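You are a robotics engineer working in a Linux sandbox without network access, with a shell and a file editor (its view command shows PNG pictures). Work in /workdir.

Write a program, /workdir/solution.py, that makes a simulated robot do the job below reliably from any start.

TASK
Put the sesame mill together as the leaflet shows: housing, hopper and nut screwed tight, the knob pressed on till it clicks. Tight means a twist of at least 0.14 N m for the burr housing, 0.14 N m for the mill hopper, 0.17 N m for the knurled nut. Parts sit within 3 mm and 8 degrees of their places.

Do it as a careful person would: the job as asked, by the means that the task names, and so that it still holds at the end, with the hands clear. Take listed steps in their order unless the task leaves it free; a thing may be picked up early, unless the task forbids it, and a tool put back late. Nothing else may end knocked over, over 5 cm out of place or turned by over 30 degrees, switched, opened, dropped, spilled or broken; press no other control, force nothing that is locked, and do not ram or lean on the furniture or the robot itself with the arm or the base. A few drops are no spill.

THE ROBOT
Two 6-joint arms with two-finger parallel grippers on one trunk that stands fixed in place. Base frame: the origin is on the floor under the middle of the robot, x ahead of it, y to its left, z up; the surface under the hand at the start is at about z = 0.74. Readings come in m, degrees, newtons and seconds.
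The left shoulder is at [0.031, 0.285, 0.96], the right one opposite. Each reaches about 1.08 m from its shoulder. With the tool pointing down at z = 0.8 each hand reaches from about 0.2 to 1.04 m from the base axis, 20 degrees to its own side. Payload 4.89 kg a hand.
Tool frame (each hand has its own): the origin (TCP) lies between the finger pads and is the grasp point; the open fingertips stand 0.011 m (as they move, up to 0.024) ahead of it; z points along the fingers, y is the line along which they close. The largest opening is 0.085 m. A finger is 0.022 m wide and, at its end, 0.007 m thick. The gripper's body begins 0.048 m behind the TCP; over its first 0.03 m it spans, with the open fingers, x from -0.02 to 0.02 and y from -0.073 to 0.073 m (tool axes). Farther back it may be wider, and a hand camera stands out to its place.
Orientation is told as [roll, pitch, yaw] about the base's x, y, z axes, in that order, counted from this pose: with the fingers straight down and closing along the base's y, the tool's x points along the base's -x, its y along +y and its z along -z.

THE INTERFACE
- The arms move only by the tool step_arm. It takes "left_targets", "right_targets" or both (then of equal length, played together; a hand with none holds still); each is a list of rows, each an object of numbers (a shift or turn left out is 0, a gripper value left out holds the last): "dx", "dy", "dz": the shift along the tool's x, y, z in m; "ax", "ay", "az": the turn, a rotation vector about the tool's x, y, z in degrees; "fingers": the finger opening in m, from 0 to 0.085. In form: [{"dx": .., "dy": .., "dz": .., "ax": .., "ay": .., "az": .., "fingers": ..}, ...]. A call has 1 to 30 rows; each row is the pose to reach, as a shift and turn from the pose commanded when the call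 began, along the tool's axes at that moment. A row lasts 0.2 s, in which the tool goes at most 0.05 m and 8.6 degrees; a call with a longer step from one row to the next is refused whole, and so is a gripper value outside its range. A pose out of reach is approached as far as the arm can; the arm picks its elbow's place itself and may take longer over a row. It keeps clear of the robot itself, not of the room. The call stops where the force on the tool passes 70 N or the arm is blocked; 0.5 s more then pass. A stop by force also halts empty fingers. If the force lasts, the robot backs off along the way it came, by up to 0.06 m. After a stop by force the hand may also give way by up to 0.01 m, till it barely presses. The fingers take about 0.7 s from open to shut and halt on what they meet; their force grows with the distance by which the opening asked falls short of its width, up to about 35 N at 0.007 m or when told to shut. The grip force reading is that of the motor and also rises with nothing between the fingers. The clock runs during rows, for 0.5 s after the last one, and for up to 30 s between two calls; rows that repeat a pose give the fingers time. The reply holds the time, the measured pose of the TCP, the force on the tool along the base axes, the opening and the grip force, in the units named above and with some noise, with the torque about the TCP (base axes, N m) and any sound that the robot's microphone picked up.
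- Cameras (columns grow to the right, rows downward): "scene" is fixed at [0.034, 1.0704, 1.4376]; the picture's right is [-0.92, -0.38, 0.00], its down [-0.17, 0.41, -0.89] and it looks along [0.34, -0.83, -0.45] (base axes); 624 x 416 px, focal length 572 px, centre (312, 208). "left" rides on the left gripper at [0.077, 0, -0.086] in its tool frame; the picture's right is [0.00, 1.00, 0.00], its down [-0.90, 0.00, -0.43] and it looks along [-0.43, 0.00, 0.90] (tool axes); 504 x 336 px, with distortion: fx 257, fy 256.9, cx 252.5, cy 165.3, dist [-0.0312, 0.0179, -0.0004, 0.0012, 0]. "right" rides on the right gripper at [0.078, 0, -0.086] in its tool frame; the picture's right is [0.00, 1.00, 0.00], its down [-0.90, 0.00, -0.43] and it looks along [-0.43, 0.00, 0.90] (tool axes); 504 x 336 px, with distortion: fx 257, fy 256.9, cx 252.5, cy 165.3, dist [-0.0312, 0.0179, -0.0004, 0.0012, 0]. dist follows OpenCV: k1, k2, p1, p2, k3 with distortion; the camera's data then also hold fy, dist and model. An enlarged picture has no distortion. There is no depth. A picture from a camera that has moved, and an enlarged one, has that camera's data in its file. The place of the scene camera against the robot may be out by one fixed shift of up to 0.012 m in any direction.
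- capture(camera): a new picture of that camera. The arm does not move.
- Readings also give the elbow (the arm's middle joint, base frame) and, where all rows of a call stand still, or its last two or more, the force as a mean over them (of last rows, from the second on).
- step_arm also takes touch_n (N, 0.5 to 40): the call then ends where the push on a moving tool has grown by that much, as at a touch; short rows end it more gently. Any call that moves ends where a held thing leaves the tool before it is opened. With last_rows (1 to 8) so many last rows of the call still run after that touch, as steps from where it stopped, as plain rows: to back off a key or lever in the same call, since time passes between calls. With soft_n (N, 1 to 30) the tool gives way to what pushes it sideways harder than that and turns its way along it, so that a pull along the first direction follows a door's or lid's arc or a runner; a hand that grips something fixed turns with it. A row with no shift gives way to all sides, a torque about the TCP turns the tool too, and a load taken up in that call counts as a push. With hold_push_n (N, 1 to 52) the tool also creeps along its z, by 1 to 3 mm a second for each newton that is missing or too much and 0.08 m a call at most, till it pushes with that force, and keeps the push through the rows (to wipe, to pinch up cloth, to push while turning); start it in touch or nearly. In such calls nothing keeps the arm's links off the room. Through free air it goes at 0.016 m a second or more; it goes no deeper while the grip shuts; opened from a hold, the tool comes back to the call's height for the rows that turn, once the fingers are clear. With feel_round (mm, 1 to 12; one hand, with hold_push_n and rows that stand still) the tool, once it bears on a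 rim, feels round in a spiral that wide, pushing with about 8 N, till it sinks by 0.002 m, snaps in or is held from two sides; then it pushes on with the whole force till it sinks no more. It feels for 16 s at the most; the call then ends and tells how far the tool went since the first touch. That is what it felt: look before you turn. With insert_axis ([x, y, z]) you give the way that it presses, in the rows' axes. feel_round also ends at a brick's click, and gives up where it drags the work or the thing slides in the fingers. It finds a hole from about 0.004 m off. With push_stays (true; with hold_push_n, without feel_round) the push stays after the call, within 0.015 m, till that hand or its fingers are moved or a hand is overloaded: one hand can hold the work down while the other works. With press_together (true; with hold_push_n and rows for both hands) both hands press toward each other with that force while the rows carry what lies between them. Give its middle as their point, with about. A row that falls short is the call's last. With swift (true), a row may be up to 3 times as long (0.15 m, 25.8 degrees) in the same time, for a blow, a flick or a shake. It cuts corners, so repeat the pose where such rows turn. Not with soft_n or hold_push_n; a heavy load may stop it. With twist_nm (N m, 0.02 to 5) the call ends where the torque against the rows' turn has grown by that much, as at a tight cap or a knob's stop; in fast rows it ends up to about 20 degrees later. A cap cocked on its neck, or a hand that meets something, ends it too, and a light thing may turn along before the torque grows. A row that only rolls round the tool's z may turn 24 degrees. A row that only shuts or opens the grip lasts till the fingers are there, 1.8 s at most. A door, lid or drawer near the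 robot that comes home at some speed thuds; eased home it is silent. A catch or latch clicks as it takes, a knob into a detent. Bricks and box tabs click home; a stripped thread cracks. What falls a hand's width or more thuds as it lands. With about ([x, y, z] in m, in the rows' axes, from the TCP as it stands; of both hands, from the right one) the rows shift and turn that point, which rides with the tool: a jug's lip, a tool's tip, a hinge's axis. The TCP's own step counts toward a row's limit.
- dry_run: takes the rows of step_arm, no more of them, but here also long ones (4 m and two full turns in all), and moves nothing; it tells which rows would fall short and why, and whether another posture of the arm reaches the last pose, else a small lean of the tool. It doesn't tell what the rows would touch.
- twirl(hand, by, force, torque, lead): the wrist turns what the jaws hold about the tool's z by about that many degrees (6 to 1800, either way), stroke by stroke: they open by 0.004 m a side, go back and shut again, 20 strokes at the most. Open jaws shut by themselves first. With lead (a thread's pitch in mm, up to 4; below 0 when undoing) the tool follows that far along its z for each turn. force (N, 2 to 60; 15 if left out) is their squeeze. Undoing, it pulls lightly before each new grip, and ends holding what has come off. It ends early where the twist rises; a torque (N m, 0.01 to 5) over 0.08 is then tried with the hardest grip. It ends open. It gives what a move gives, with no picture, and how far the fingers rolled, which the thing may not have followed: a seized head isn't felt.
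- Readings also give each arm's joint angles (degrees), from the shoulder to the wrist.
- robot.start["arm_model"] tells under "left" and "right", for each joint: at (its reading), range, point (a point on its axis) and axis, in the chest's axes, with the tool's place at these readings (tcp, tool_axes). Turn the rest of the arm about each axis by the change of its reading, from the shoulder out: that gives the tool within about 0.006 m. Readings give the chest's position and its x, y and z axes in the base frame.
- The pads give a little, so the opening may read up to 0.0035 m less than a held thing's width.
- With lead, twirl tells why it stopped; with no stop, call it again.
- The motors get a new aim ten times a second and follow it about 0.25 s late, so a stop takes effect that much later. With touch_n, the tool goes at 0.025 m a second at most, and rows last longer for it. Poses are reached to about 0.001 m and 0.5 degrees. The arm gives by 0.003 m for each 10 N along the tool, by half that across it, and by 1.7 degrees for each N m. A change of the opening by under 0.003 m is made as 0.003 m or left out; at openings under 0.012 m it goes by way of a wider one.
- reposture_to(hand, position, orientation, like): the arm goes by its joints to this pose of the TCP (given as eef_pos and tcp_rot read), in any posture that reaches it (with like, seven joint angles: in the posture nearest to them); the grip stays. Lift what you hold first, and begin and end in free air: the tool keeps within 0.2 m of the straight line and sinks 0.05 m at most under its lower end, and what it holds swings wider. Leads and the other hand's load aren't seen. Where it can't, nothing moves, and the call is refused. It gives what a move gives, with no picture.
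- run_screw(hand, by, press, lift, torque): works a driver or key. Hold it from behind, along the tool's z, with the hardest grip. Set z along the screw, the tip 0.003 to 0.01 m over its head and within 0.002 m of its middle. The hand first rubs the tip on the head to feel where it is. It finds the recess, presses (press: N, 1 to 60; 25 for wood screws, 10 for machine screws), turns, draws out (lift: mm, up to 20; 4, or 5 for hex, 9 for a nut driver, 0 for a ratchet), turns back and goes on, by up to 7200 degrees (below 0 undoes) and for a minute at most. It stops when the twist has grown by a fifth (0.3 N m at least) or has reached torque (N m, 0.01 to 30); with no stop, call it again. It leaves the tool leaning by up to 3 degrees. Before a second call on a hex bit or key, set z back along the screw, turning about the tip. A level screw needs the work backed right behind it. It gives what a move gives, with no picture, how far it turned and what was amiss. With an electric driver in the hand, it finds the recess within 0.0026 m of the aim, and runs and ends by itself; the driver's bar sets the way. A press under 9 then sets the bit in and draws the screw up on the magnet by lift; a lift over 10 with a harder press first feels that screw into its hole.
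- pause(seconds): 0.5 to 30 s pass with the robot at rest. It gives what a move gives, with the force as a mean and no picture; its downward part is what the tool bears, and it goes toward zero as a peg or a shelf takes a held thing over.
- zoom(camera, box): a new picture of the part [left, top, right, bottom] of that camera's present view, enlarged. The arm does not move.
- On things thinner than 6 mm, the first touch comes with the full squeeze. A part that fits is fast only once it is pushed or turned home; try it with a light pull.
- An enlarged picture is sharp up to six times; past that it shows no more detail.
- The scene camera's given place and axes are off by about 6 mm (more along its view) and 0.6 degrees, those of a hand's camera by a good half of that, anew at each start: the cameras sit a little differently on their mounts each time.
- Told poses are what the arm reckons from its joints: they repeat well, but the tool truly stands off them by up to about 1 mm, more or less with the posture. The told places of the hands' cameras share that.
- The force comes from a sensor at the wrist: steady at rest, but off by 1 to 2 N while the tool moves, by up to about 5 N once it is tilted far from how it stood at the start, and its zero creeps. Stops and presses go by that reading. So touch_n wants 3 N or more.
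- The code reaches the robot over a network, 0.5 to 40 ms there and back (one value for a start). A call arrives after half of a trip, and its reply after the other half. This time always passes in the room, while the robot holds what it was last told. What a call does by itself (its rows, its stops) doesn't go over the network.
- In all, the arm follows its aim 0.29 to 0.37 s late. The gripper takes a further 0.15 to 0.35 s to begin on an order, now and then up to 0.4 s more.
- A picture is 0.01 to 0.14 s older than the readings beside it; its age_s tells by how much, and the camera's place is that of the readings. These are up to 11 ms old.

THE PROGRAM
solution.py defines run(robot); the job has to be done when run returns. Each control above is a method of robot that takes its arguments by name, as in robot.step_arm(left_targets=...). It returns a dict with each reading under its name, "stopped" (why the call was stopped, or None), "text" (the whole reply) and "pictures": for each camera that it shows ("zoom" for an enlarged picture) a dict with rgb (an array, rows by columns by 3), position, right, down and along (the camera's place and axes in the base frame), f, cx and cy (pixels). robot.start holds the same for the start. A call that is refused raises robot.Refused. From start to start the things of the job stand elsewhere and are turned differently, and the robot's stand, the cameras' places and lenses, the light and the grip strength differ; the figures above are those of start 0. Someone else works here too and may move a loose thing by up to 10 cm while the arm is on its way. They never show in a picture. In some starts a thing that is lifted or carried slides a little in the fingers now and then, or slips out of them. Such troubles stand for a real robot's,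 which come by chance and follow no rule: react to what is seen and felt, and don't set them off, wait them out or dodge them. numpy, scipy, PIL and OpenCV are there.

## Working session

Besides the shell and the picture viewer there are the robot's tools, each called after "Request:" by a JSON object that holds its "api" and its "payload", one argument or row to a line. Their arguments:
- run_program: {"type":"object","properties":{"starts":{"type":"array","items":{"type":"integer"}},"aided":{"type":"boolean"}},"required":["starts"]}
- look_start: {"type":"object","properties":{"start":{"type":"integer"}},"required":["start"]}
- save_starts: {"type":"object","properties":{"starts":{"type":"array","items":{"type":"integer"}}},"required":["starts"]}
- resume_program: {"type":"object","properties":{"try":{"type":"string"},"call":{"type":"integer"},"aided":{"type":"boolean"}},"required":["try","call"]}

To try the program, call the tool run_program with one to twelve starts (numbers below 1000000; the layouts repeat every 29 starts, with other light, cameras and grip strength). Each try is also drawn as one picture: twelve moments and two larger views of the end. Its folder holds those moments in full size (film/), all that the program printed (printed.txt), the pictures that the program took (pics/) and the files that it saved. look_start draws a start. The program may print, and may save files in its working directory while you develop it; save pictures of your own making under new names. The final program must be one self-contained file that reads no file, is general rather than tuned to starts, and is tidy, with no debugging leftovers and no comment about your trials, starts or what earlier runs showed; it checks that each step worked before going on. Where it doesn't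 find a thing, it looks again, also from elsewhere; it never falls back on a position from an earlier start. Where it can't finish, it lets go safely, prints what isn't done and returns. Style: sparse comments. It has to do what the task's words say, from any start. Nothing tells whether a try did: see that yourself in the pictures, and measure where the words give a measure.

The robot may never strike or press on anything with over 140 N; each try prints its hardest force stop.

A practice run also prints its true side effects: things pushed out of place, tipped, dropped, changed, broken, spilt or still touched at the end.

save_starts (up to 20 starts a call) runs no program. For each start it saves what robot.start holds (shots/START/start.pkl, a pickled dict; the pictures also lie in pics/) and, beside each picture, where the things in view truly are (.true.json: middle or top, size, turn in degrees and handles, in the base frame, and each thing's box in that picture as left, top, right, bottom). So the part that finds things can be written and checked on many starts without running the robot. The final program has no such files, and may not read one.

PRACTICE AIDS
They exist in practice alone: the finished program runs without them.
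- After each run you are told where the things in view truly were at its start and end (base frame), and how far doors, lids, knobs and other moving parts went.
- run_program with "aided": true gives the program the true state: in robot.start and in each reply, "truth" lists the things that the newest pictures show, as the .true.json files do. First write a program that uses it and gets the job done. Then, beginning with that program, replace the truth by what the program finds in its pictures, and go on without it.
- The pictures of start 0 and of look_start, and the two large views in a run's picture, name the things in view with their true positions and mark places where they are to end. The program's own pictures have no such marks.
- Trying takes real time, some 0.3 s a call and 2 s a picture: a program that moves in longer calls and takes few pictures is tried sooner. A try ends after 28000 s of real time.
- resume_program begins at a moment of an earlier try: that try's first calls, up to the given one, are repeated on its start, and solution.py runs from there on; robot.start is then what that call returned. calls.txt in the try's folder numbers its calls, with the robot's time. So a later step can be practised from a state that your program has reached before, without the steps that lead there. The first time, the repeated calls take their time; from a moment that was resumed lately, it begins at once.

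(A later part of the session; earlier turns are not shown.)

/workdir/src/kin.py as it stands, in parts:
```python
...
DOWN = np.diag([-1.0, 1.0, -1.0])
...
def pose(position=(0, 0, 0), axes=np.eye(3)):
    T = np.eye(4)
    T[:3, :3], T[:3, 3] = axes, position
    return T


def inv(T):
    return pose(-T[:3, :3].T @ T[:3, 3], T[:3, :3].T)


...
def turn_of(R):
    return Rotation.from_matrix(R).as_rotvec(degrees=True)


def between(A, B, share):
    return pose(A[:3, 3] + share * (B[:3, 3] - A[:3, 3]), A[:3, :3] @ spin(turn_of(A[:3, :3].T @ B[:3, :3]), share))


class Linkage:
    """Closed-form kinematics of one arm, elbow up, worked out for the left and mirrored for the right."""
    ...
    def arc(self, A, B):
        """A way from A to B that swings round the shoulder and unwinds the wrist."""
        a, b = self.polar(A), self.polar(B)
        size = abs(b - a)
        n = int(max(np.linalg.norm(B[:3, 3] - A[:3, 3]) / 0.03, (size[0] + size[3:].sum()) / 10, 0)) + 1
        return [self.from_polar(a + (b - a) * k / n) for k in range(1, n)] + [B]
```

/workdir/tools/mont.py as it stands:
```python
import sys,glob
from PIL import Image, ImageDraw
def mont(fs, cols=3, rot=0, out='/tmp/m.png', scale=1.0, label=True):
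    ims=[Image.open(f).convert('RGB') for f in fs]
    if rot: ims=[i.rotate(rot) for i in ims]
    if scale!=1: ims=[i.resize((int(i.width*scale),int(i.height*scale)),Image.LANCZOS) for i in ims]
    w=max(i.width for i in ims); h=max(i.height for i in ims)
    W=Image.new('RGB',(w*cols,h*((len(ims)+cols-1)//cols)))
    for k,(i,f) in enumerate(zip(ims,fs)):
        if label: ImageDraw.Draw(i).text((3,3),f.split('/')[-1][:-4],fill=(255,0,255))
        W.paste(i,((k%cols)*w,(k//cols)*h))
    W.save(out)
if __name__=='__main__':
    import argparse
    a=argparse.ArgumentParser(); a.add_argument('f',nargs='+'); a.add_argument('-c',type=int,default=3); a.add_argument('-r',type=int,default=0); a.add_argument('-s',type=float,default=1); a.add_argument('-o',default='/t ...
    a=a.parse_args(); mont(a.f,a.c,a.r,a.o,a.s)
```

View /tmp/m.png

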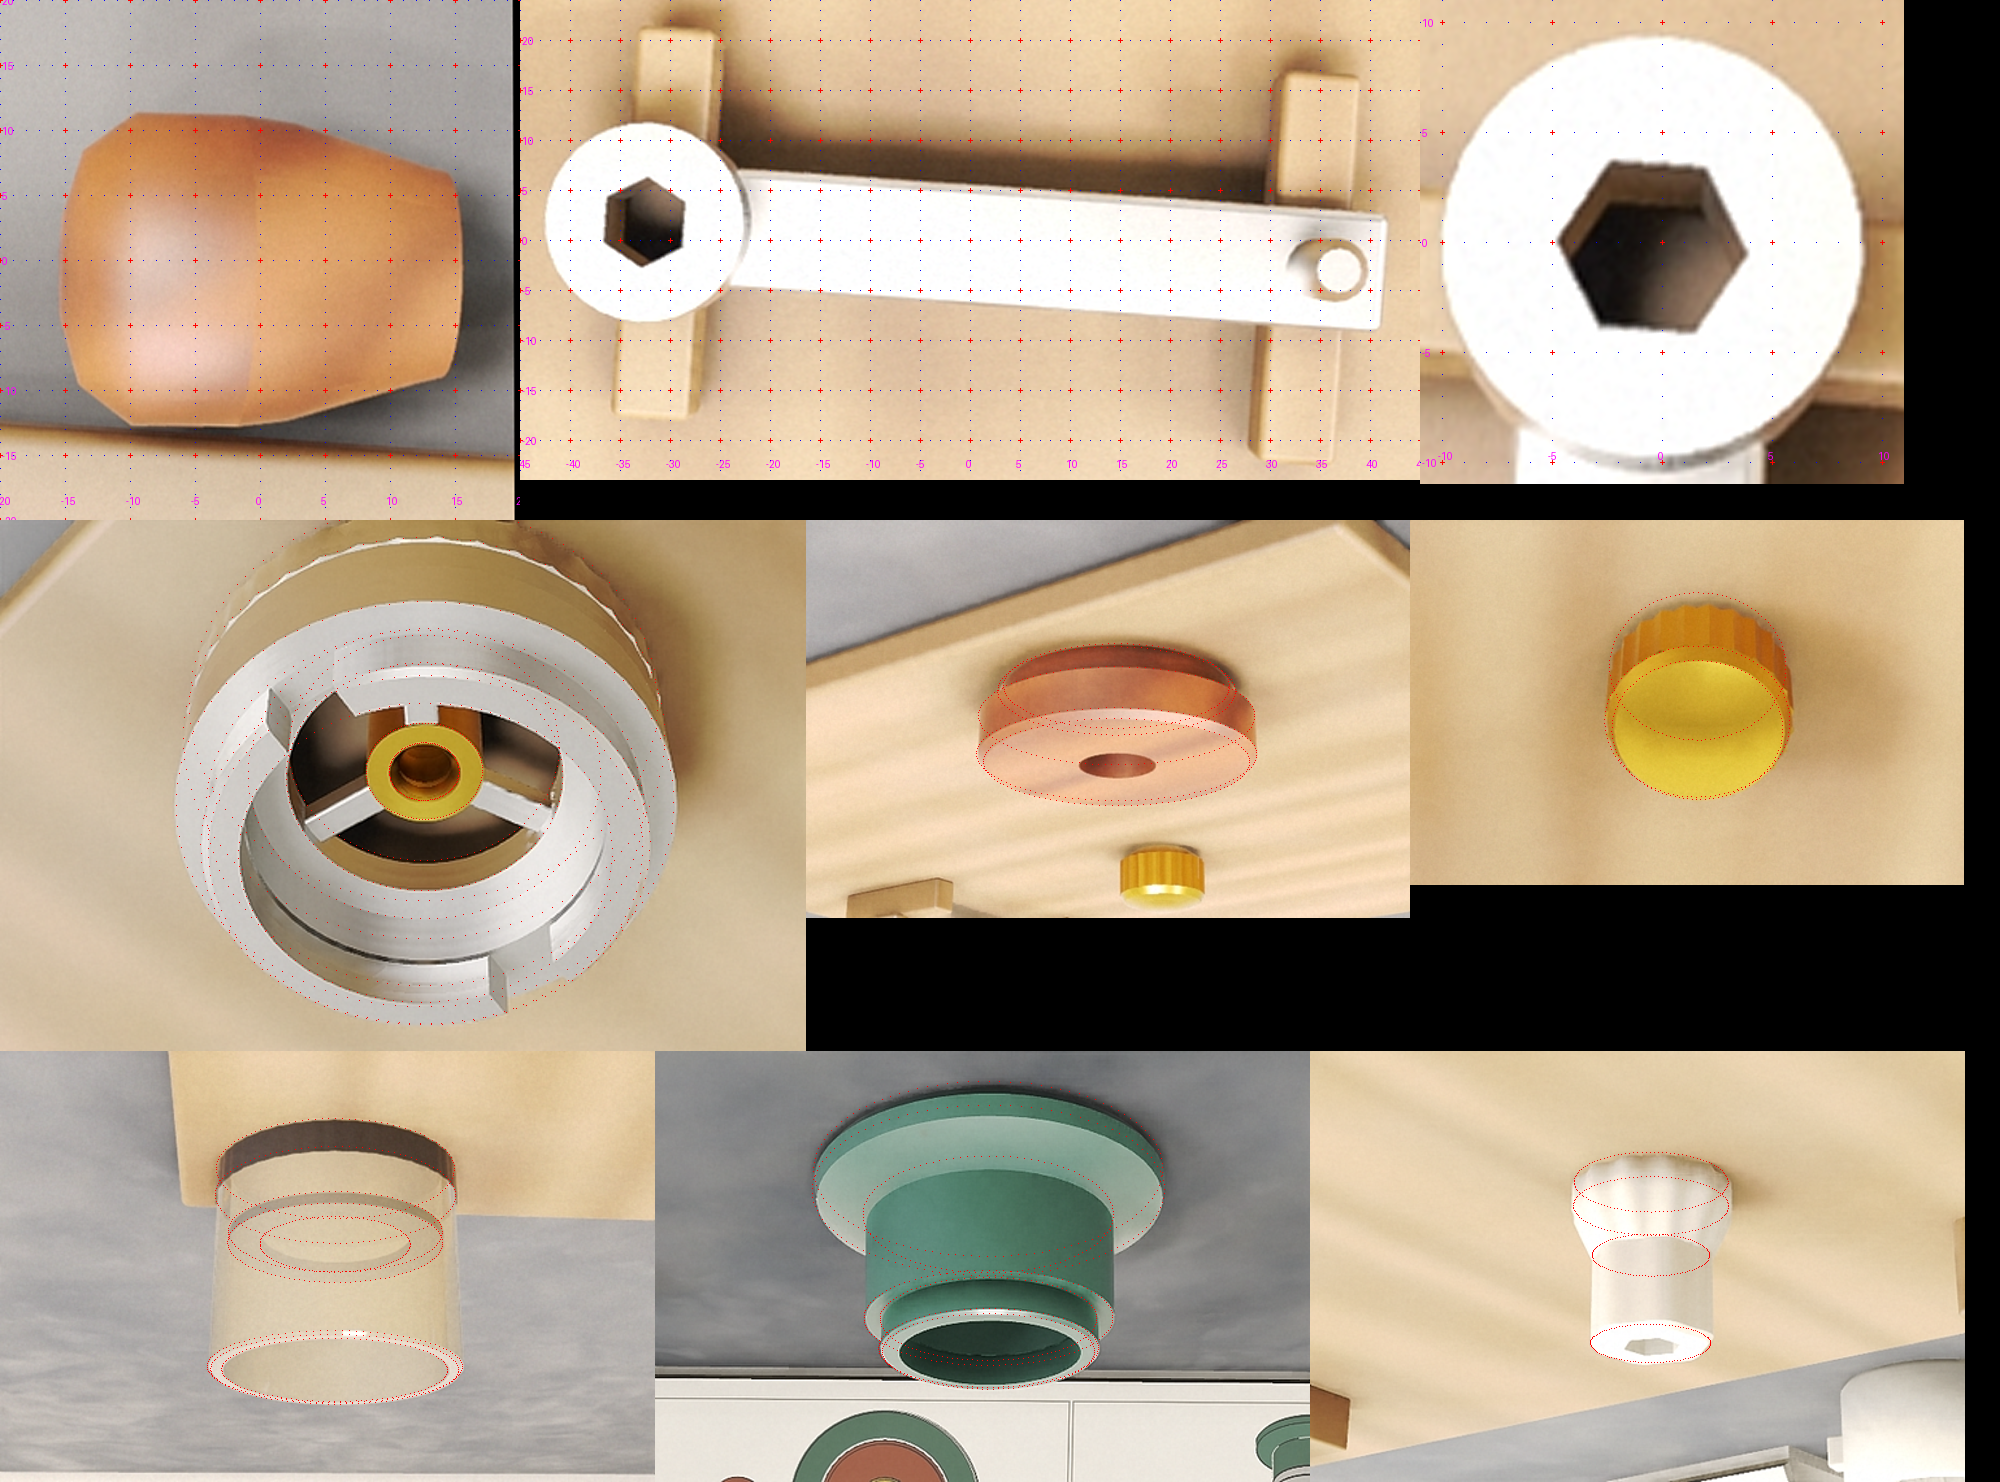

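```bash
cd /workdir; cat > src/devmove.py <<'E'
import pickle
CAM=np.array([0.077,0,-0.086])
class Dev:
    def __init__(s,robot):
        s.robot=robot; s.last=robot.start
        s.K={h:Linkage(robot.start['arm_model'][h],np.array(robot.start['chest position'])) for h in('left','right')}
        s.aim={h:s.meas(h) for h in s.K}
    def meas(s,h): r=s.last; return pose(r[h+'_eef_pos'],Rotation.from_euler('xyz',r[h+'_tcp_rot'],degrees=True).as_matrix()@DOWN)
    def call(s,n,**k):
        o=getattr(s.robot,n)(**k)
        if 'left_eef_pos' in o: s.last=o
        if o['stopped']: print('STOP',n,o['stopped'])
        return o
    def follow(s,h,path,fingers=None,**k):
        pts=[];A=s.aim[h]
        for B in path:
            n=int(max(np.linalg.norm(B[:3,3]-A[:3,3])/0.045,np.linalg.norm(turn_of(A[:3,:3].T@B[:3,:3]))/8.4))+1
            pts+=[between(A,B,(i+1)/n) for i in range(n)]; A=B
        for i in range(0,len(pts),30):
            rows=[]
            for B in pts[i:i+30]:
                E=inv(s.aim[h])@B
                r=dict(zip(['dx','dy','dz','ax','ay','az'],map(float,np.r_[E[:3,3],turn_of(E[:3,:3])])))
                if fingers is not None: r['fingers']=fingers
                rows.append(r)
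            o=s.call('step_arm',**{h+'_targets':rows},**k); s.aim[h]=B
        return o
    def go(s,h,B,**k): return s.follow(h,s.K[h].arc(s.aim[h],B)+[B],**k)
E
cat src/kin.py src/devmove.py > solution.py; cat >> solution.py <<'E'
def run(robot):
    d=Dev(robot); log=[]
    cup=[t for t in robot.start['truth'] if t['name']=='mill cup'][0]['centre']
    for x in (0.27,0.43,0.59,0.75):
        for h,s in (('left',1),('right',-1)):
            d.go(h,pose([x+0.077,s*0.27,1.06],DOWN))
            o=d.call('capture',camera=h); log.append((h,d.meas(h),o['pictures'][h]))
        if x+0.23>cup[0]+0.33: break
    pickle.dump(log,open('log.pkl','wb'))
E
```

```text
(no output)
```

Request:
{"api": "run_program", "payload": {
  "starts": [0,1,2,3,4,5,6,7,8,9,10,11],
  "aided": true
}}

```text
start 0: the program ran to its end; ended at 17 s after 16 calls; force stops 0; side effects: none; picture: runs/008_start0/film.png
truly, at the start (base frame, m): mill cup middle [0.501, -0.068, 0.763], turned 67.0 degrees; mill shaft middle [0.514, 0.16, 0.803], turned -90.0 degrees; cone burr middle [0.473, 0.293, 0.762], turned 75.0 degrees; ring burr middle [0.444, 0.05, 0.752], turned -112.0 degrees; spacer sleeve middle [0.635, 0.377, 0.762], turned -31.0 degrees; hopper lid middle [0.24, -0.208, 0.748], turned -160.0 degrees; mill crank middle [0.523, -0.287, 0.768], turned -87.0 degrees; burr housing middle [0.298, 0.157, 0.764], turned -174.0 degrees; mill hopper middle [0.43, -0.237, 0.774], turned -8.0 degrees; knurled nut middle [0.455, -0.339, 0.757], turned -131.0 degrees; crank knob middle [0.405, -0.538, 0.752], turned 90.0 degrees; crank board middle [0.435, -0.33, 0.749], turned -87.0 degrees; burr board middle [0.424, 0.24, 0.752], turned -90.0 degrees; mill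 leaflet middle [0.729, 0.008, 0.873], turned -94.0 degrees
truly, at the end (base frame, m): mill cup middle [0.501, -0.068, 0.763], turned 67.0 degrees; mill shaft middle [0.514, 0.16, 0.803], turned -90.0 degrees; cone burr middle [0.473, 0.293, 0.762], turned 75.0 degrees; ring burr middle [0.444, 0.05, 0.752], turned -112.0 degrees; spacer sleeve middle [0.635, 0.377, 0.762], turned -31.0 degrees; hopper lid middle [0.24, -0.208, 0.748], turned -160.0 degrees; mill crank middle [0.523, -0.287, 0.768], turned -87.0 degrees; burr housing middle [0.298, 0.157, 0.764], turned -174.0 degrees; mill hopper middle [0.43, -0.237, 0.774], turned -8.0 degrees; knurled nut middle [0.455, -0.339, 0.757], turned -131.0 degrees; mill leaflet middle [0.729, 0.008, 0.873], turned -94.0 degrees

start 1: the program ran to its end; ended at 18 s after 16 calls; force stops 0; side effects: none; picture: runs/008_start1/film.png
truly, at the start (base frame, m): mill cup middle [0.512, 0.022, 0.763], turned 26.0 degrees; mill shaft middle [0.614, 0.235, 0.803], turned -86.0 degrees; cone burr middle [0.489, 0.288, 0.762], turned -39.0 degrees; ring burr middle [0.626, 0.377, 0.761], turned 49.0 degrees; spacer sleeve middle [0.527, 0.416, 0.771], turned -42.0 degrees; hopper lid middle [0.436, -0.094, 0.748], turned -85.0 degrees; mill crank middle [0.61, -0.296, 0.768], turned -98.0 degrees; burr housing middle [0.386, 0.091, 0.755], turned 168.0 degrees; mill hopper middle [0.498, -0.179, 0.772], turned 28.0 degrees; knurled nut middle [0.487, -0.324, 0.757], turned -40.0 degrees; crank knob middle [0.419, -0.509, 0.752], turned -100.0 degrees; burr board middle [0.518, 0.309, 0.752], turned -86.0 degrees; crank board middle [0.516, -0.322, 0.749], turned -98.0 degrees; mill leaflet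 middle [0.812, -0.05, 0.873], turned -94.0 degrees
truly, at the end (base frame, m): mill cup middle [0.512, 0.022, 0.763], turned 26.0 degrees; mill shaft middle [0.614, 0.235, 0.803], turned -86.0 degrees; cone burr middle [0.489, 0.288, 0.762], turned -39.0 degrees; ring burr middle [0.626, 0.377, 0.761], turned 49.0 degrees; spacer sleeve middle [0.527, 0.416, 0.771], turned -42.0 degrees; hopper lid middle [0.436, -0.094, 0.748], turned -85.0 degrees; mill crank middle [0.61, -0.296, 0.768], turned -98.0 degrees; burr housing middle [0.386, 0.091, 0.755], turned 168.0 degrees; mill hopper middle [0.498, -0.179, 0.772], turned 28.0 degrees; knurled nut middle [0.487, -0.324, 0.757], turned -40.0 degrees; crank knob middle [0.419, -0.509, 0.752], turned -100.0 degrees; mill leaflet middle [0.812, -0.05, 0.873], turned -94.0 degrees; burr board middle [0.518, 0.309, 0.752], turned -86.0 degrees; crank board middle [0.516, -0.322, 0.749], turned -98.0 degrees

start 2: the program ran to its end; ended at 18 s after 16 calls; force stops 0; side effects: none; picture: runs/008_start2/film.png
truly, at the start (base frame, m): mill cup middle [0.655, 0.056, 0.763], turned 99.0 degrees; mill shaft middle [0.646, 0.276, 0.803], turned -89.0 degrees; cone burr middle [0.599, 0.35, 0.762], turned -104.0 degrees; ring burr middle [0.601, 0.157, 0.752], turned 14.0 degrees; spacer sleeve middle [0.869, 0.288, 0.762], turned 46.0 degrees; hopper lid middle [0.486, -0.383, 0.757], turned -143.0 degrees; mill crank middle [0.639, -0.205, 0.768], turned -80.0 degrees; burr housing middle [0.387, 0.36, 0.758], turned -56.0 degrees; mill hopper middle [0.789, -0.252, 0.765], turned 94.0 degrees; knurled nut middle [0.585, -0.195, 0.757], turned -102.0 degrees; crank knob middle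 [0.523, -0.031, 0.752], turned -53.0 degrees; crank board middle [0.557, -0.258, 0.749], turned -80.0 degrees; burr board middle [0.555, 0.355, 0.752], turned -89.0 degrees; mill leaflet middle [0.884, 0.039, 0.873], turned -94.0 degrees
truly, at the end (base frame, m): mill cup middle [0.655, 0.056, 0.763], turned 99.0 degrees; mill shaft middle [0.646, 0.276, 0.803], turned -89.0 degrees; cone burr middle [0.599, 0.35, 0.762], turned -104.0 degrees; ring burr middle [0.601, 0.157, 0.752], turned 14.0 degrees; spacer sleeve middle [0.869, 0.288, 0.762], turned 46.0 degrees; hopper lid middle [0.486, -0.383, 0.757], turned -143.0 degrees; mill crank middle [0.639, -0.205, 0.768], turned -80.0 degrees; burr housing middle [0.387, 0.36, 0.758], turned -56.0 degrees; mill hopper middle [0.789, -0.252, 0.765], turned 94.0 degrees; knurled nut middle [0.585, -0.195, 0.757], turned -102.0 degrees; crank knob middle [0.523, -0.031, 0.752], turned -53.0 degrees; mill leaflet middle [0.884, 0.039, 0.873], turned -94.0 degrees; crank board middle [0.557, -0.258, 0.749], turned -80.0 degrees; burr board middle [0.555, 0.355, 0.752], turned -89.0 degrees

start 3: the program ran to its end; ended at 19 s after 16 calls; force stops 0; side effects: none; picture: runs/008_start3/film.png
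truly, at the start (base frame, m): mill cup middle [0.6, -0.069, 0.763], turned 24.0 degrees; mill shaft middle [0.66, 0.195, 0.803], turned -79.0 degrees; cone burr middle [0.556, 0.286, 0.762], turned -158.0 degrees; ring burr middle [0.442, 0.19, 0.761], turned -79.0 degrees; spacer sleeve middle [0.509, 0.376, 0.771], turned 177.0 degrees; hopper lid middle [0.514, -0.248, 0.757], turned -148.0 degrees; mill crank middle [0.673, -0.32, 0.768], turned -88.0 degrees; burr housing middle [0.619, 0.112, 0.76], turned -65.0 degrees; mill hopper middle [0.42, -0.388, 0.77], turned -21.0 degrees; knurled nut middle [0.577, -0.391, 0.757], turned 48.0 degrees; crank knob middle [0.514, -0.427, 0.761], turned 128.0 degrees; burr board middle [0.556, 0.255, 0.752], turned -79.0 degrees; crank board middle [0.584, -0.361, 0.749], turned -88.0 degrees; mill leaflet middle [0.859, -0.083, 0.873], turned -94.0 degrees
truly, at the end (base frame, m): mill cup middle [0.6, -0.069, 0.763], turned 24.0 degrees; mill shaft middle [0.66, 0.195, 0.803], turned -79.0 degrees; cone burr middle [0.556, 0.286, 0.762], turned -158.0 degrees; ring burr middle [0.442, 0.19, 0.761], turned -79.0 degrees; spacer sleeve middle [0.509, 0.376, 0.771], turned 177.0 degrees; hopper lid middle [0.514, -0.248, 0.757], turned -148.0 degrees; mill crank middle [0.673, -0.32, 0.768], turned -88.0 degrees; burr housing middle [0.619, 0.112, 0.76], turned -65.0 degrees; mill hopper middle [0.42, -0.388, 0.77], turned -21.0 degrees; knurled nut middle [0.577, -0.391, 0.757], turned 48.0 degrees; crank knob middle [0.514, -0.427, 0.761], turned 128.0 degrees; mill leaflet middle [0.859, -0.083, 0.873], turned -94.0 degrees; crank board middle [0.584, -0.361, 0.749], turned -88.0 degrees; burr board middle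 [0.556, 0.255, 0.752], turned -79.0 degrees

start 4: the program ran to its end; ended at 18 s after 16 calls; force stops 0; side effects: none; picture: runs/008_start4/film.png
truly, at the start (base frame, m): mill cup middle [0.617, -0.103, 0.763], turned 136.0 degrees; mill shaft middle [0.668, 0.085, 0.803], turned -94.0 degrees; cone burr middle [0.536, 0.185, 0.762], turned 124.0 degrees; ring burr middle [0.67, 0.142, 0.761], turned -41.0 degrees; spacer sleeve middle [0.619, 0.078, 0.771], turned 145.0 degrees; hopper lid middle [0.46, -0.182, 0.748], turned -151.0 degrees; mill crank middle [0.639, -0.375, 0.768], turned -75.0 degrees; burr housing middle [0.41, 0.284, 0.755], turned 91.0 degrees; mill hopper middle [0.623, -0.57, 0.771], turned 99.0 degrees; knurled nut middle [0.541, -0.422, 0.757], turned -167.0 degrees; crank knob middle [0.611, -0.237, 0.752], turned -166.0 degrees; crank board middle [0.562, -0.435, 0.749], turned -75.0 degrees; burr board middle [0.583, 0.17, 0.752], turned -94.0 degrees
truly, at the end (base frame, m): mill cup middle [0.617, -0.103, 0.763], turned 136.0 degrees; mill shaft middle [0.668, 0.085, 0.803], turned -94.0 degrees; cone burr middle [0.536, 0.185, 0.762], turned 124.0 degrees; ring burr middle [0.67, 0.142, 0.761], turned -41.0 degrees; spacer sleeve middle [0.619, 0.078, 0.771], turned 145.0 degrees; hopper lid middle [0.46, -0.182, 0.748], turned -151.0 degrees; mill crank middle [0.639, -0.375, 0.768], turned -75.0 degrees; burr housing middle [0.41, 0.284, 0.755], turned 91.0 degrees; mill hopper middle [0.623, -0.57, 0.771], turned 99.0 degrees; knurled nut middle [0.541, -0.422, 0.757], turned -167.0 degrees; crank knob middle [0.611, -0.237, 0.752], turned -166.0 degrees; mill leaflet middle [0.888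, -0.151, 0.873], turned -85.0 degrees; burr board middle [0.583, 0.17, 0.752], turned -94.0 degrees; crank board middle [0.562, -0.435, 0.749], turned -75.0 degrees

start 5: the program ran to its end; ended at 17 s after 16 calls; force stops 0; side effects: none; picture: runs/008_start5/film.png
truly, at the start (base frame, m): mill cup middle [0.507, 0.007, 0.763], turned 83.0 degrees; mill shaft middle [0.473, 0.169, 0.803], turned -90.0 degrees; cone burr middle [0.434, 0.282, 0.762], turned 95.0 degrees; ring burr middle [0.319, 0.199, 0.761], turned 111.0 degrees; spacer sleeve middle [0.255, 0.23, 0.771], turned 70.0 degrees; hopper lid middle [0.501, -0.367, 0.757], turned -101.0 degrees; mill crank middle [0.508, -0.268, 0.768], turned -90.0 degrees; burr housing middle [0.511, 0.385, 0.762], turned -159.0 degrees; mill hopper middle [0.282, -0.175, 0.77], turned 131.0 degrees; knurled nut middle [0.379, -0.332, 0.757], turned -118.0 degrees; crank knob middle [0.404, -0.2, 0.761], turned -175.0 degrees; mill leaflet middle [0.729, -0.099, 0.873], turned -100.0 degrees; crank board middle [0.418, -0.306, 0.749], turned -90.0 degrees; burr board middle [0.384, 0.249, 0.752], turned -90.0 degrees
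truly, at the end (base frame, m): mill cup middle [0.507, 0.007, 0.763], turned 83.0 degrees; mill shaft middle [0.473, 0.169, 0.803], turned -90.0 degrees; cone burr middle [0.434, 0.282, 0.762], turned 95.0 degrees; ring burr middle [0.319, 0.199, 0.761], turned 111.0 degrees; spacer sleeve middle [0.255, 0.23, 0.771], turned 70.0 degrees; hopper lid middle [0.501, -0.367, 0.757], turned -101.0 degrees; mill crank middle [0.508, -0.268, 0.768], turned -90.0 degrees; burr housing middle [0.511, 0.385, 0.762], turned -159.0 degrees; mill hopper middle [0.282, -0.175, 0.77], turned 131.0 degrees; knurled nut middle [0.379, -0.332, 0.757], turned -118.0 degrees; crank knob middle [0.404, -0.2, 0.761], turned -175.0 degrees; mill leaflet middle [0.729, -0.099, 0.873], turned -100.0 degrees

start 6: the program ran to its end; ended at 14 s after 12 calls; force stops 0; side effects: none; picture: runs/008_start6/film.png
truly, at the start (base frame, m): mill cup middle [0.469, -0.079, 0.763], turned 168.0 degrees; mill shaft middle [0.527, 0.126, 0.803], turned -89.0 degrees; cone burr middle [0.484, 0.21, 0.762], turned -25.0 degrees; ring burr middle [0.312, 0.187, 0.761], turned 21.0 degrees; spacer sleeve middle [0.578, 0.368, 0.762], turned -18.0 degrees; hopper lid middle [0.566, -0.191, 0.748], turned -72.0 degrees; mill crank middle [0.554, -0.332, 0.768], turned -86.0 degrees; burr housing middle [0.449, 0.095, 0.764], turned 20.0 degrees; mill hopper middle [0.336, -0.175, 0.765], turned 60.0 degrees; knurled nut middle [0.423, -0.378, 0.757], turned 3.0 degrees; crank knob middle [0.582, -0.113, 0.752], turned -126.0 degrees; crank board middle [0.467, -0.377, 0.749], turned -86.0 degrees; burr board middle [0.435, 0.203, 0.752], turned -89.0 degrees; mill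 leaflet middle [0.777, -0.02, 0.873], turned -80.0 degrees
truly, at the end (base frame, m): mill cup middle [0.469, -0.079, 0.763], turned 168.0 degrees; mill shaft middle [0.527, 0.126, 0.803], turned -89.0 degrees; cone burr middle [0.484, 0.21, 0.762], turned -25.0 degrees; ring burr middle [0.312, 0.187, 0.761], turned 21.0 degrees; spacer sleeve middle [0.578, 0.368, 0.762], turned -18.0 degrees; hopper lid middle [0.566, -0.191, 0.748], turned -72.0 degrees; mill crank middle [0.554, -0.332, 0.768], turned -86.0 degrees; burr housing middle [0.449, 0.095, 0.764], turned 20.0 degrees; mill hopper middle [0.336, -0.175, 0.765], turned 60.0 degrees; knurled nut middle [0.423, -0.378, 0.757], turned 3.0 degrees; crank knob middle [0.582, -0.113, 0.752], turned -126.0 degrees; mill leaflet middle [0.777, -0.02, 0.873], turned -80.0 degrees; crank board middle [0.467, -0.377, 0.749], turned -86.0 degrees; burr board middle [0.435, 0.203, 0.752], turned -89.0 degrees

start 7: the program ran to its end; ended at 17 s after 16 calls; force stops 0; side effects: none; picture: runs/008_start7/film.png
truly, at the start (base frame, m): mill cup middle [0.512, -0.062, 0.763], turned -20.0 degrees; mill shaft middle [0.627, 0.173, 0.803], turned -87.0 degrees; cone burr middle [0.555, 0.289, 0.762], turned -12.0 degrees; ring burr middle [0.527, 0.354, 0.761], turned 65.0 degrees; spacer sleeve middle [0.415, 0.344, 0.771], turned 70.0 degrees; hopper lid middle [0.454, -0.451, 0.757], turned -98.0 degrees; mill crank middle [0.597, -0.329, 0.768], turned -94.0 degrees; burr housing middle [0.408, 0.132, 0.764], turned 146.0 degrees; mill hopper middle [0.62, 0.042, 0.765], turned -101.0 degrees; knurled nut middle [0.53, -0.306, 0.757], turned -88.0 degrees; crank knob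 middle [0.501, -0.191, 0.752], turned -75.0 degrees; burr board middle [0.534, 0.249, 0.752], turned -87.0 degrees; crank board middle [0.505, -0.361, 0.749], turned -94.0 degrees; mill leaflet middle [0.809, -0.107, 0.873], turned -87.0 degrees
truly, at the end (base frame, m): mill cup middle [0.512, -0.062, 0.763], turned -20.0 degrees; mill shaft middle [0.627, 0.173, 0.803], turned -87.0 degrees; cone burr middle [0.555, 0.289, 0.762], turned -12.0 degrees; hopper lid middle [0.454, -0.451, 0.757], turned -98.0 degrees; mill crank middle [0.597, -0.329, 0.768], turned -94.0 degrees; burr housing middle [0.408, 0.132, 0.764], turned 146.0 degrees; mill hopper middle [0.62, 0.042, 0.765], turned -101.0 degrees; knurled nut middle [0.53, -0.306, 0.757], turned -88.0 degrees; crank knob middle [0.501, -0.191, 0.752], turned -75.0 degrees; mill leaflet middle [0.809, -0.107, 0.873], turned -87.0 degrees; burr board middle [0.534, 0.249, 0.752], turned -87.0 degrees

start 8: the program ran to its end; ended at 17 s after 16 calls; force stops 0; side effects: none; picture: runs/008_start8/film.png
truly, at the start (base frame, m): mill cup middle [0.853, 0.026, 0.763], turned 126.0 degrees; mill shaft middle [0.864, 0.26, 0.803], turned -90.0 degrees; cone burr middle [0.757, 0.395, 0.762], turned 62.0 degrees; ring burr middle [0.944, 0.354, 0.752], turned -77.0 degrees; spacer sleeve middle [0.645, 0.372, 0.771], turned 3.0 degrees; hopper lid middle [0.635, -0.195, 0.757], turned 57.0 degrees; mill crank middle [0.867, -0.228, 0.768], turned -94.0 degrees; burr housing middle [0.701, 0.139, 0.755], turned -12.0 degrees; mill hopper middle [0.628, -0.396, 0.77], turned 101.0 degrees; knurled nut middle [0.777, -0.206, 0.757], turned 56.0 degrees; crank knob middle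 [0.651, -0.334, 0.761], turned -63.0 degrees; burr board middle [0.774, 0.34, 0.752], turned -90.0 degrees; crank board middle [0.774, -0.259, 0.749], turned -94.0 degrees
truly, at the end (base frame, m): mill cup middle [0.853, 0.026, 0.763], turned 126.0 degrees; mill shaft middle [0.864, 0.26, 0.803], turned -90.0 degrees; cone burr middle [0.757, 0.395, 0.762], turned 62.0 degrees; ring burr middle [0.944, 0.354, 0.752], turned -77.0 degrees; spacer sleeve middle [0.645, 0.372, 0.771], turned 3.0 degrees; hopper lid middle [0.635, -0.195, 0.757], turned 57.0 degrees; mill crank middle [0.867, -0.228, 0.768], turned -94.0 degrees; burr housing middle [0.701, 0.139, 0.755], turned -12.0 degrees; mill hopper middle [0.628, -0.396, 0.77], turned 101.0 degrees; knurled nut middle [0.777, -0.206, 0.757], turned 56.0 degrees; crank knob middle [0.651, -0.334, 0.761], turned -63.0 degrees; crank board middle [0.774, -0.259, 0.749], turned -94.0 degrees; burr board middle [0.774, 0.34, 0.752], turned -90.0 degrees; mill leaflet middle [1.087, 0.095, 0.873], turned -87.0 degrees

start 9: the program ran to its end; ended at 17 s after 16 calls; force stops 0; side effects: none; picture: runs/008_start9/film.png
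truly, at the start (base frame, m): mill cup middle [0.586, 0.063, 0.763], turned -15.0 degrees; mill shaft middle [0.67, 0.307, 0.803], turned -88.0 degrees; cone burr middle [0.561, 0.437, 0.762], turned 37.0 degrees; ring burr middle [0.794, 0.507, 0.752], turned 175.0 degrees; spacer sleeve middle [0.446, 0.473, 0.771], turned -81.0 degrees; hopper lid middle [0.413, -0.236, 0.755], turned 24.0 degrees; mill crank middle [0.662, -0.162, 0.768], turned -96.0 degrees; burr housing middle [0.472, 0.234, 0.761], turned -72.0 degrees; mill hopper middle [0.459, -0.117, 0.774], turned 138.0 degrees; knurled nut middle [0.608, -0.242, 0.757], turned 61.0 degrees; crank knob middle [0.668, -0.037, 0.752], turned 107.0 degrees; burr board middle [0.577, 0.384, 0.752], turned -88.0 degrees; crank board middle [0.568, -0.19, 0.749], turned -96.0 degrees; mill leaflet middle [0.863, 0.05, 0.873], turned -93.0 degrees
truly, at the end (base frame, m): mill cup middle [0.586, 0.063, 0.763], turned -15.0 degrees; mill shaft middle [0.67, 0.307, 0.803], turned -88.0 degrees; cone burr middle [0.561, 0.437, 0.762], turned 37.0 degrees; ring burr middle [0.794, 0.507, 0.752], turned 175.0 degrees; spacer sleeve middle [0.446, 0.473, 0.771], turned -81.0 degrees; hopper lid middle [0.413, -0.236, 0.755], turned 24.0 degrees; mill crank middle [0.662, -0.162, 0.768], turned -96.0 degrees; burr housing middle [0.472, 0.234, 0.761], turned -72.0 degrees; mill hopper middle [0.459, -0.117, 0.774], turned 138.0 degrees; knurled nut middle [0.608, -0.242, 0.757], turned 61.0 degrees; crank knob middle [0.668, -0.037, 0.752], turned 107.0 degrees; mill leaflet middle [0.863, 0.05, 0.873], turned -93.0 degrees; crank board middle [0.568, -0.19, 0.749], turned -96.0 degrees; burr board middle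 [0.577, 0.384, 0.752], turned -88.0 degrees

start 10: the program ran to its end; ended at 17 s after 16 calls; force stops 0; side effects: none; picture: runs/008_start10/film.png
truly, at the start (base frame, m): mill cup middle [0.7, 0.037, 0.763], turned -118.0 degrees; mill shaft middle [0.724, 0.199, 0.803], turned -92.0 degrees; cone burr middle [0.596, 0.34, 0.762], turned -109.0 degrees; ring burr middle [0.505, 0.449, 0.752], turned 139.0 degrees; spacer sleeve middle [0.761, 0.33, 0.771], turned 4.0 degrees; hopper lid middle [0.509, -0.395, 0.757], turned 102.0 degrees; mill crank middle [0.682, -0.215, 0.768], turned -83.0 degrees; burr housing middle [0.477, 0.201, 0.761], turned -20.0 degrees; mill hopper middle [0.583, -0.051, 0.765], turned -118.0 degrees; knurled nut middle [0.602, -0.258, 0.757], turned 27.0 degrees; crank knob middle [0.756, -0.294, 0.752], turned 170.0 degrees; crank board middle [0.597, -0.264, 0.749], turned -83.0 degrees; burr board middle [0.637, 0.282, 0.752], turned -92.0 degrees
truly, at the end (base frame, m): mill cup middle [0.7, 0.037, 0.763], turned -118.0 degrees; mill shaft middle [0.724, 0.199, 0.803], turned -92.0 degrees; cone burr middle [0.596, 0.34, 0.762], turned -109.0 degrees; ring burr middle [0.505, 0.449, 0.752], turned 139.0 degrees; spacer sleeve middle [0.761, 0.33, 0.771], turned 4.0 degrees; hopper lid middle [0.509, -0.395, 0.757], turned 102.0 degrees; mill crank middle [0.682, -0.215, 0.768], turned -83.0 degrees; burr housing middle [0.477, 0.201, 0.761], turned -20.0 degrees; mill hopper middle [0.583, -0.051, 0.765], turned -118.0 degrees; knurled nut middle [0.602, -0.258, 0.757], turned 27.0 degrees; crank knob middle [0.756, -0.294, 0.752], turned 170.0 degrees; mill leaflet middle [0.929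, 0.04, 0.873], turned -84.0 degrees; burr board middle [0.637, 0.282, 0.752], turned -92.0 degrees; crank board middle [0.597, -0.264, 0.749], turned -83.0 degrees

start 11: the program ran to its end; ended at 18 s after 16 calls; force stops 0; side effects: none; picture: runs/008_start11/film.png
truly, at the start (base frame, m): mill cup middle [0.607, -0.056, 0.763], turned -117.0 degrees; mill shaft middle [0.608, 0.189, 0.803], turned -87.0 degrees; cone burr middle [0.515, 0.286, 0.762], turned -22.0 degrees; ring burr middle [0.572, 0.061, 0.752], turned 158.0 degrees; spacer sleeve middle [0.64, 0.314, 0.771], turned 151.0 degrees; hopper lid middle [0.381, -0.42, 0.755], turned -15.0 degrees; mill crank middle [0.614, -0.252, 0.768], turned -90.0 degrees; burr housing middle [0.453, 0.471, 0.755], turned 150.0 degrees; mill hopper middle [0.407, -0.099, 0.765], turned 89.0 degrees; knurled nut middle [0.517, -0.32, 0.757], turned -17.0 degrees; crank knob middle [0.551, -0.447, 0.752], turned 127.0 degrees; burr board middle [0.513, 0.265, 0.752], turned -87.0 degrees; crank board middle [0.524, -0.29, 0.749], turned -90.0 degrees; mill leaflet middle [0.811, 0.046, 0.873], turned -85.0 degrees
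truly, at the end (base frame, m): mill cup middle [0.607, -0.056, 0.763], turned -117.0 degrees; mill shaft middle [0.608, 0.189, 0.803], turned -87.0 degrees; cone burr middle [0.515, 0.286, 0.762], turned -22.0 degrees; ring burr middle [0.572, 0.061, 0.752], turned 158.0 degrees; spacer sleeve middle [0.64, 0.314, 0.771], turned 151.0 degrees; hopper lid middle [0.381, -0.42, 0.755], turned -15.0 degrees; mill crank middle [0.614, -0.252, 0.768], turned -90.0 degrees; burr housing middle [0.453, 0.471, 0.755], turned 150.0 degrees; mill hopper middle [0.407, -0.099, 0.765], turned 89.0 degrees; knurled nut middle [0.517, -0.32, 0.757], turned -17.0 degrees; crank knob middle [0.551, -0.447, 0.752], turned 127.0 degrees; mill leaflet middle [0.811, 0.046, 0.873], turned -85.0 degrees; crank board middle [0.524, -0.29, 0.749], turned -90.0 degrees; burr board middle [0.513, 0.265, 0.752], turned -87.0 degrees
```

```bash
cd /workdir; ls -l --time-style=full-iso runs | cut -c30-; python3 tools/mont.py -c 4 $(ls runs/*_start4/pics/*t.png | tail -8) $(ls runs/*_start5/pics/*t.png | tail -8)
```

```text
 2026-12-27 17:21:35.171141517 +0000 003_start0
 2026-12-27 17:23:15.395145744 +0000 004_start0
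 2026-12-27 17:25:52.655152377 +0000 005_start0
 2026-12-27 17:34:39.315174591 +0000 006_start0
 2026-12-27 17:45:46.071202713 +0000 007_start18
 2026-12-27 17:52:00.647218512 +0000 008_start0
 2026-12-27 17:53:02.163221107 +0000 008_start1
 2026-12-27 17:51:10.031216377 +0000 008_start10
 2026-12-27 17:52:50.363220609 +0000 008_start11
 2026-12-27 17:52:53.927220760 +0000 008_start2
 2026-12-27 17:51:04.287216135 +0000 008_start3
 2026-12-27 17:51:54.307218245 +0000 008_start4
 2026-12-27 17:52:08.339218837 +0000 008_start5
 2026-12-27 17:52:41.615220240 +0000 008_start6
 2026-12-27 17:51:06.511216229 +0000 008_start7
 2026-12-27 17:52:02.159218576 +0000 008_start8
 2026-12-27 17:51:05.523216187 +0000 008_start9
```

View /tmp/m.png

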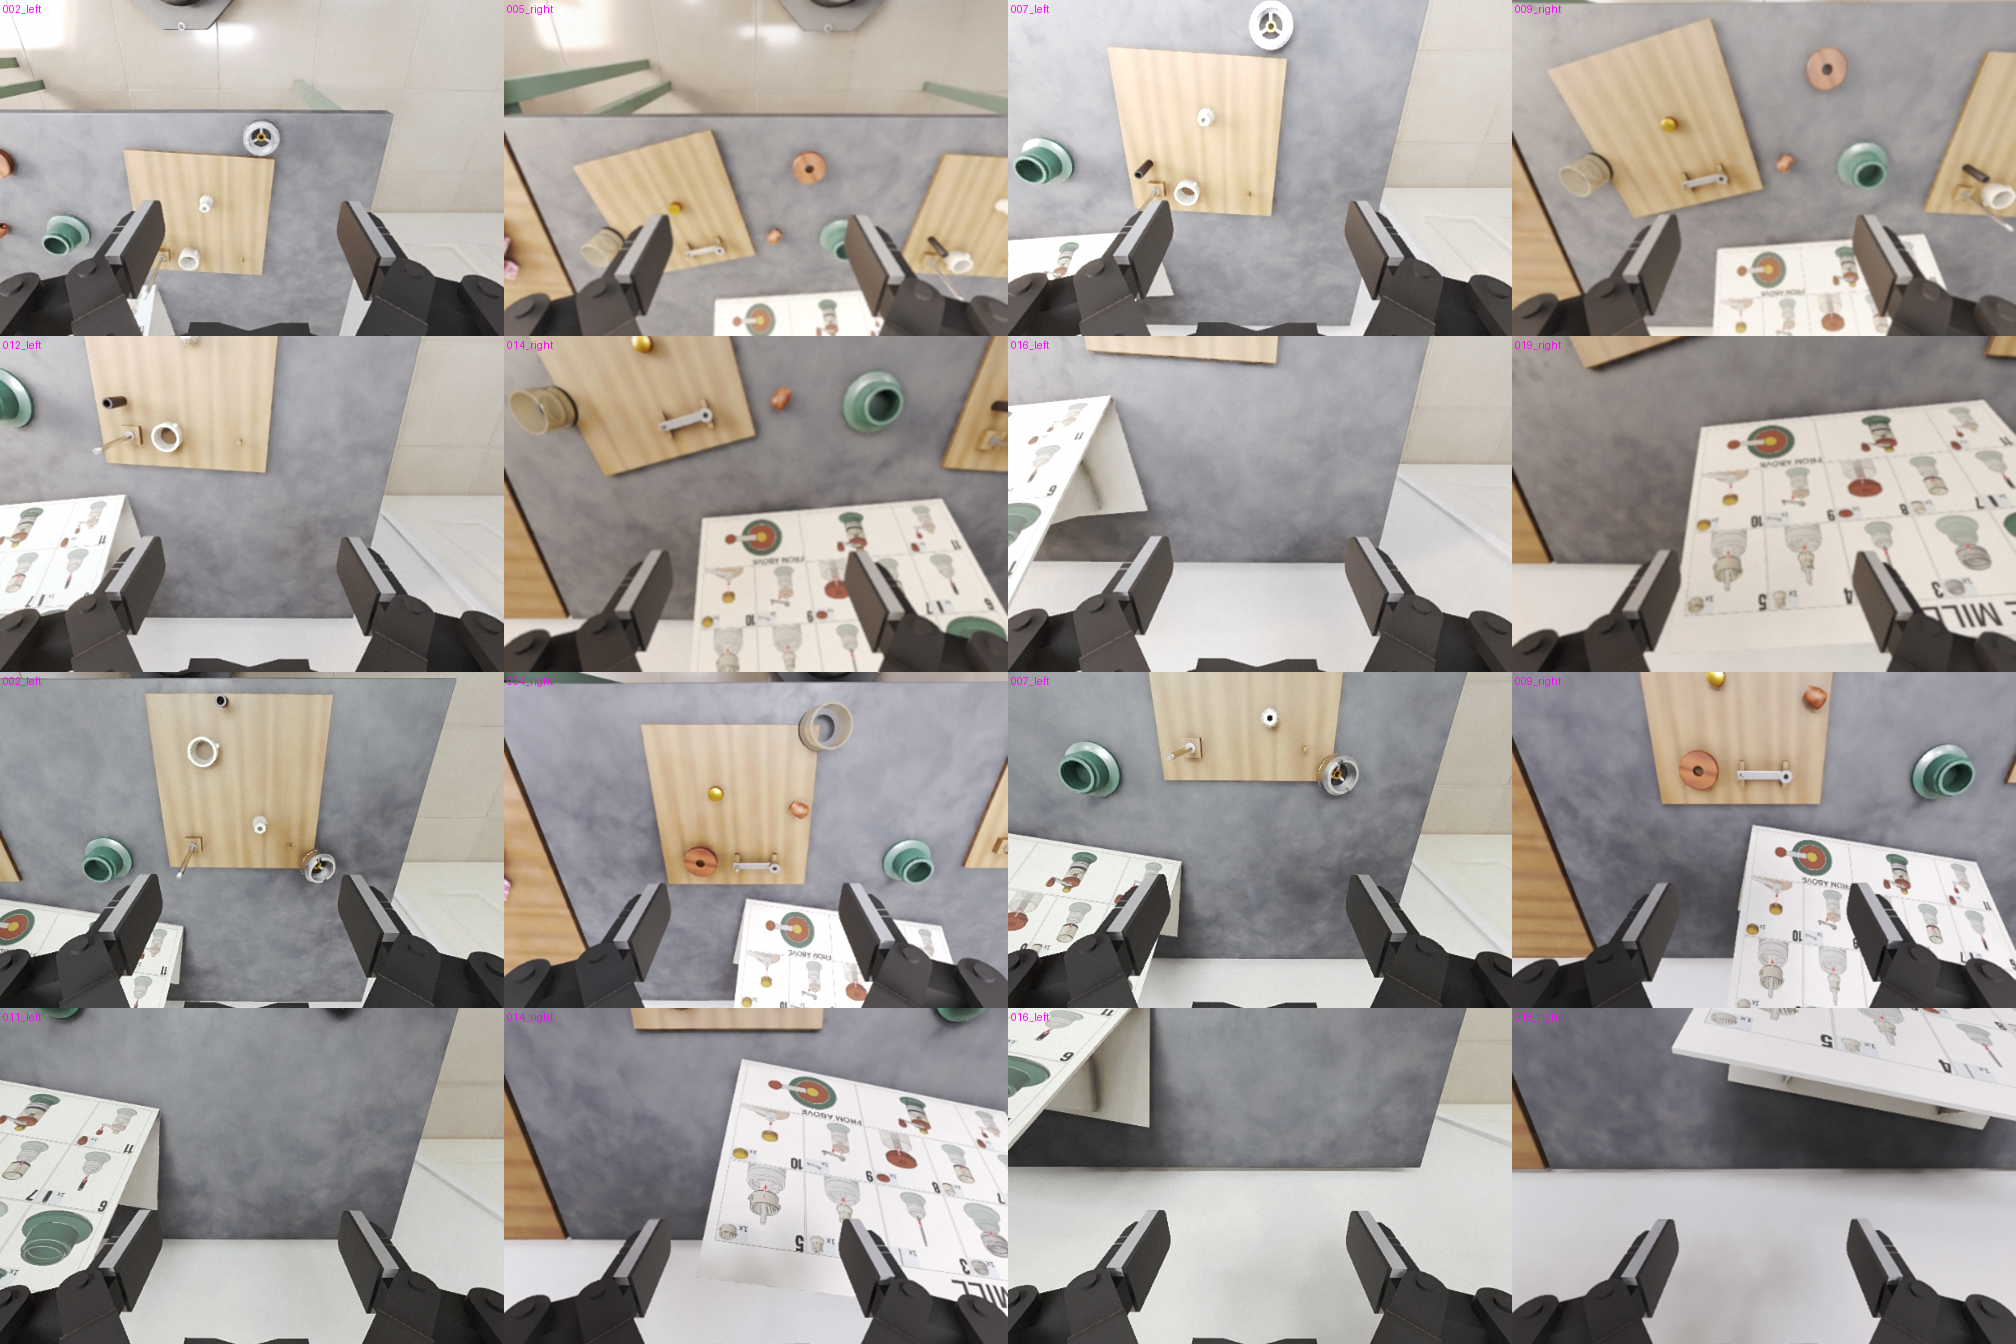

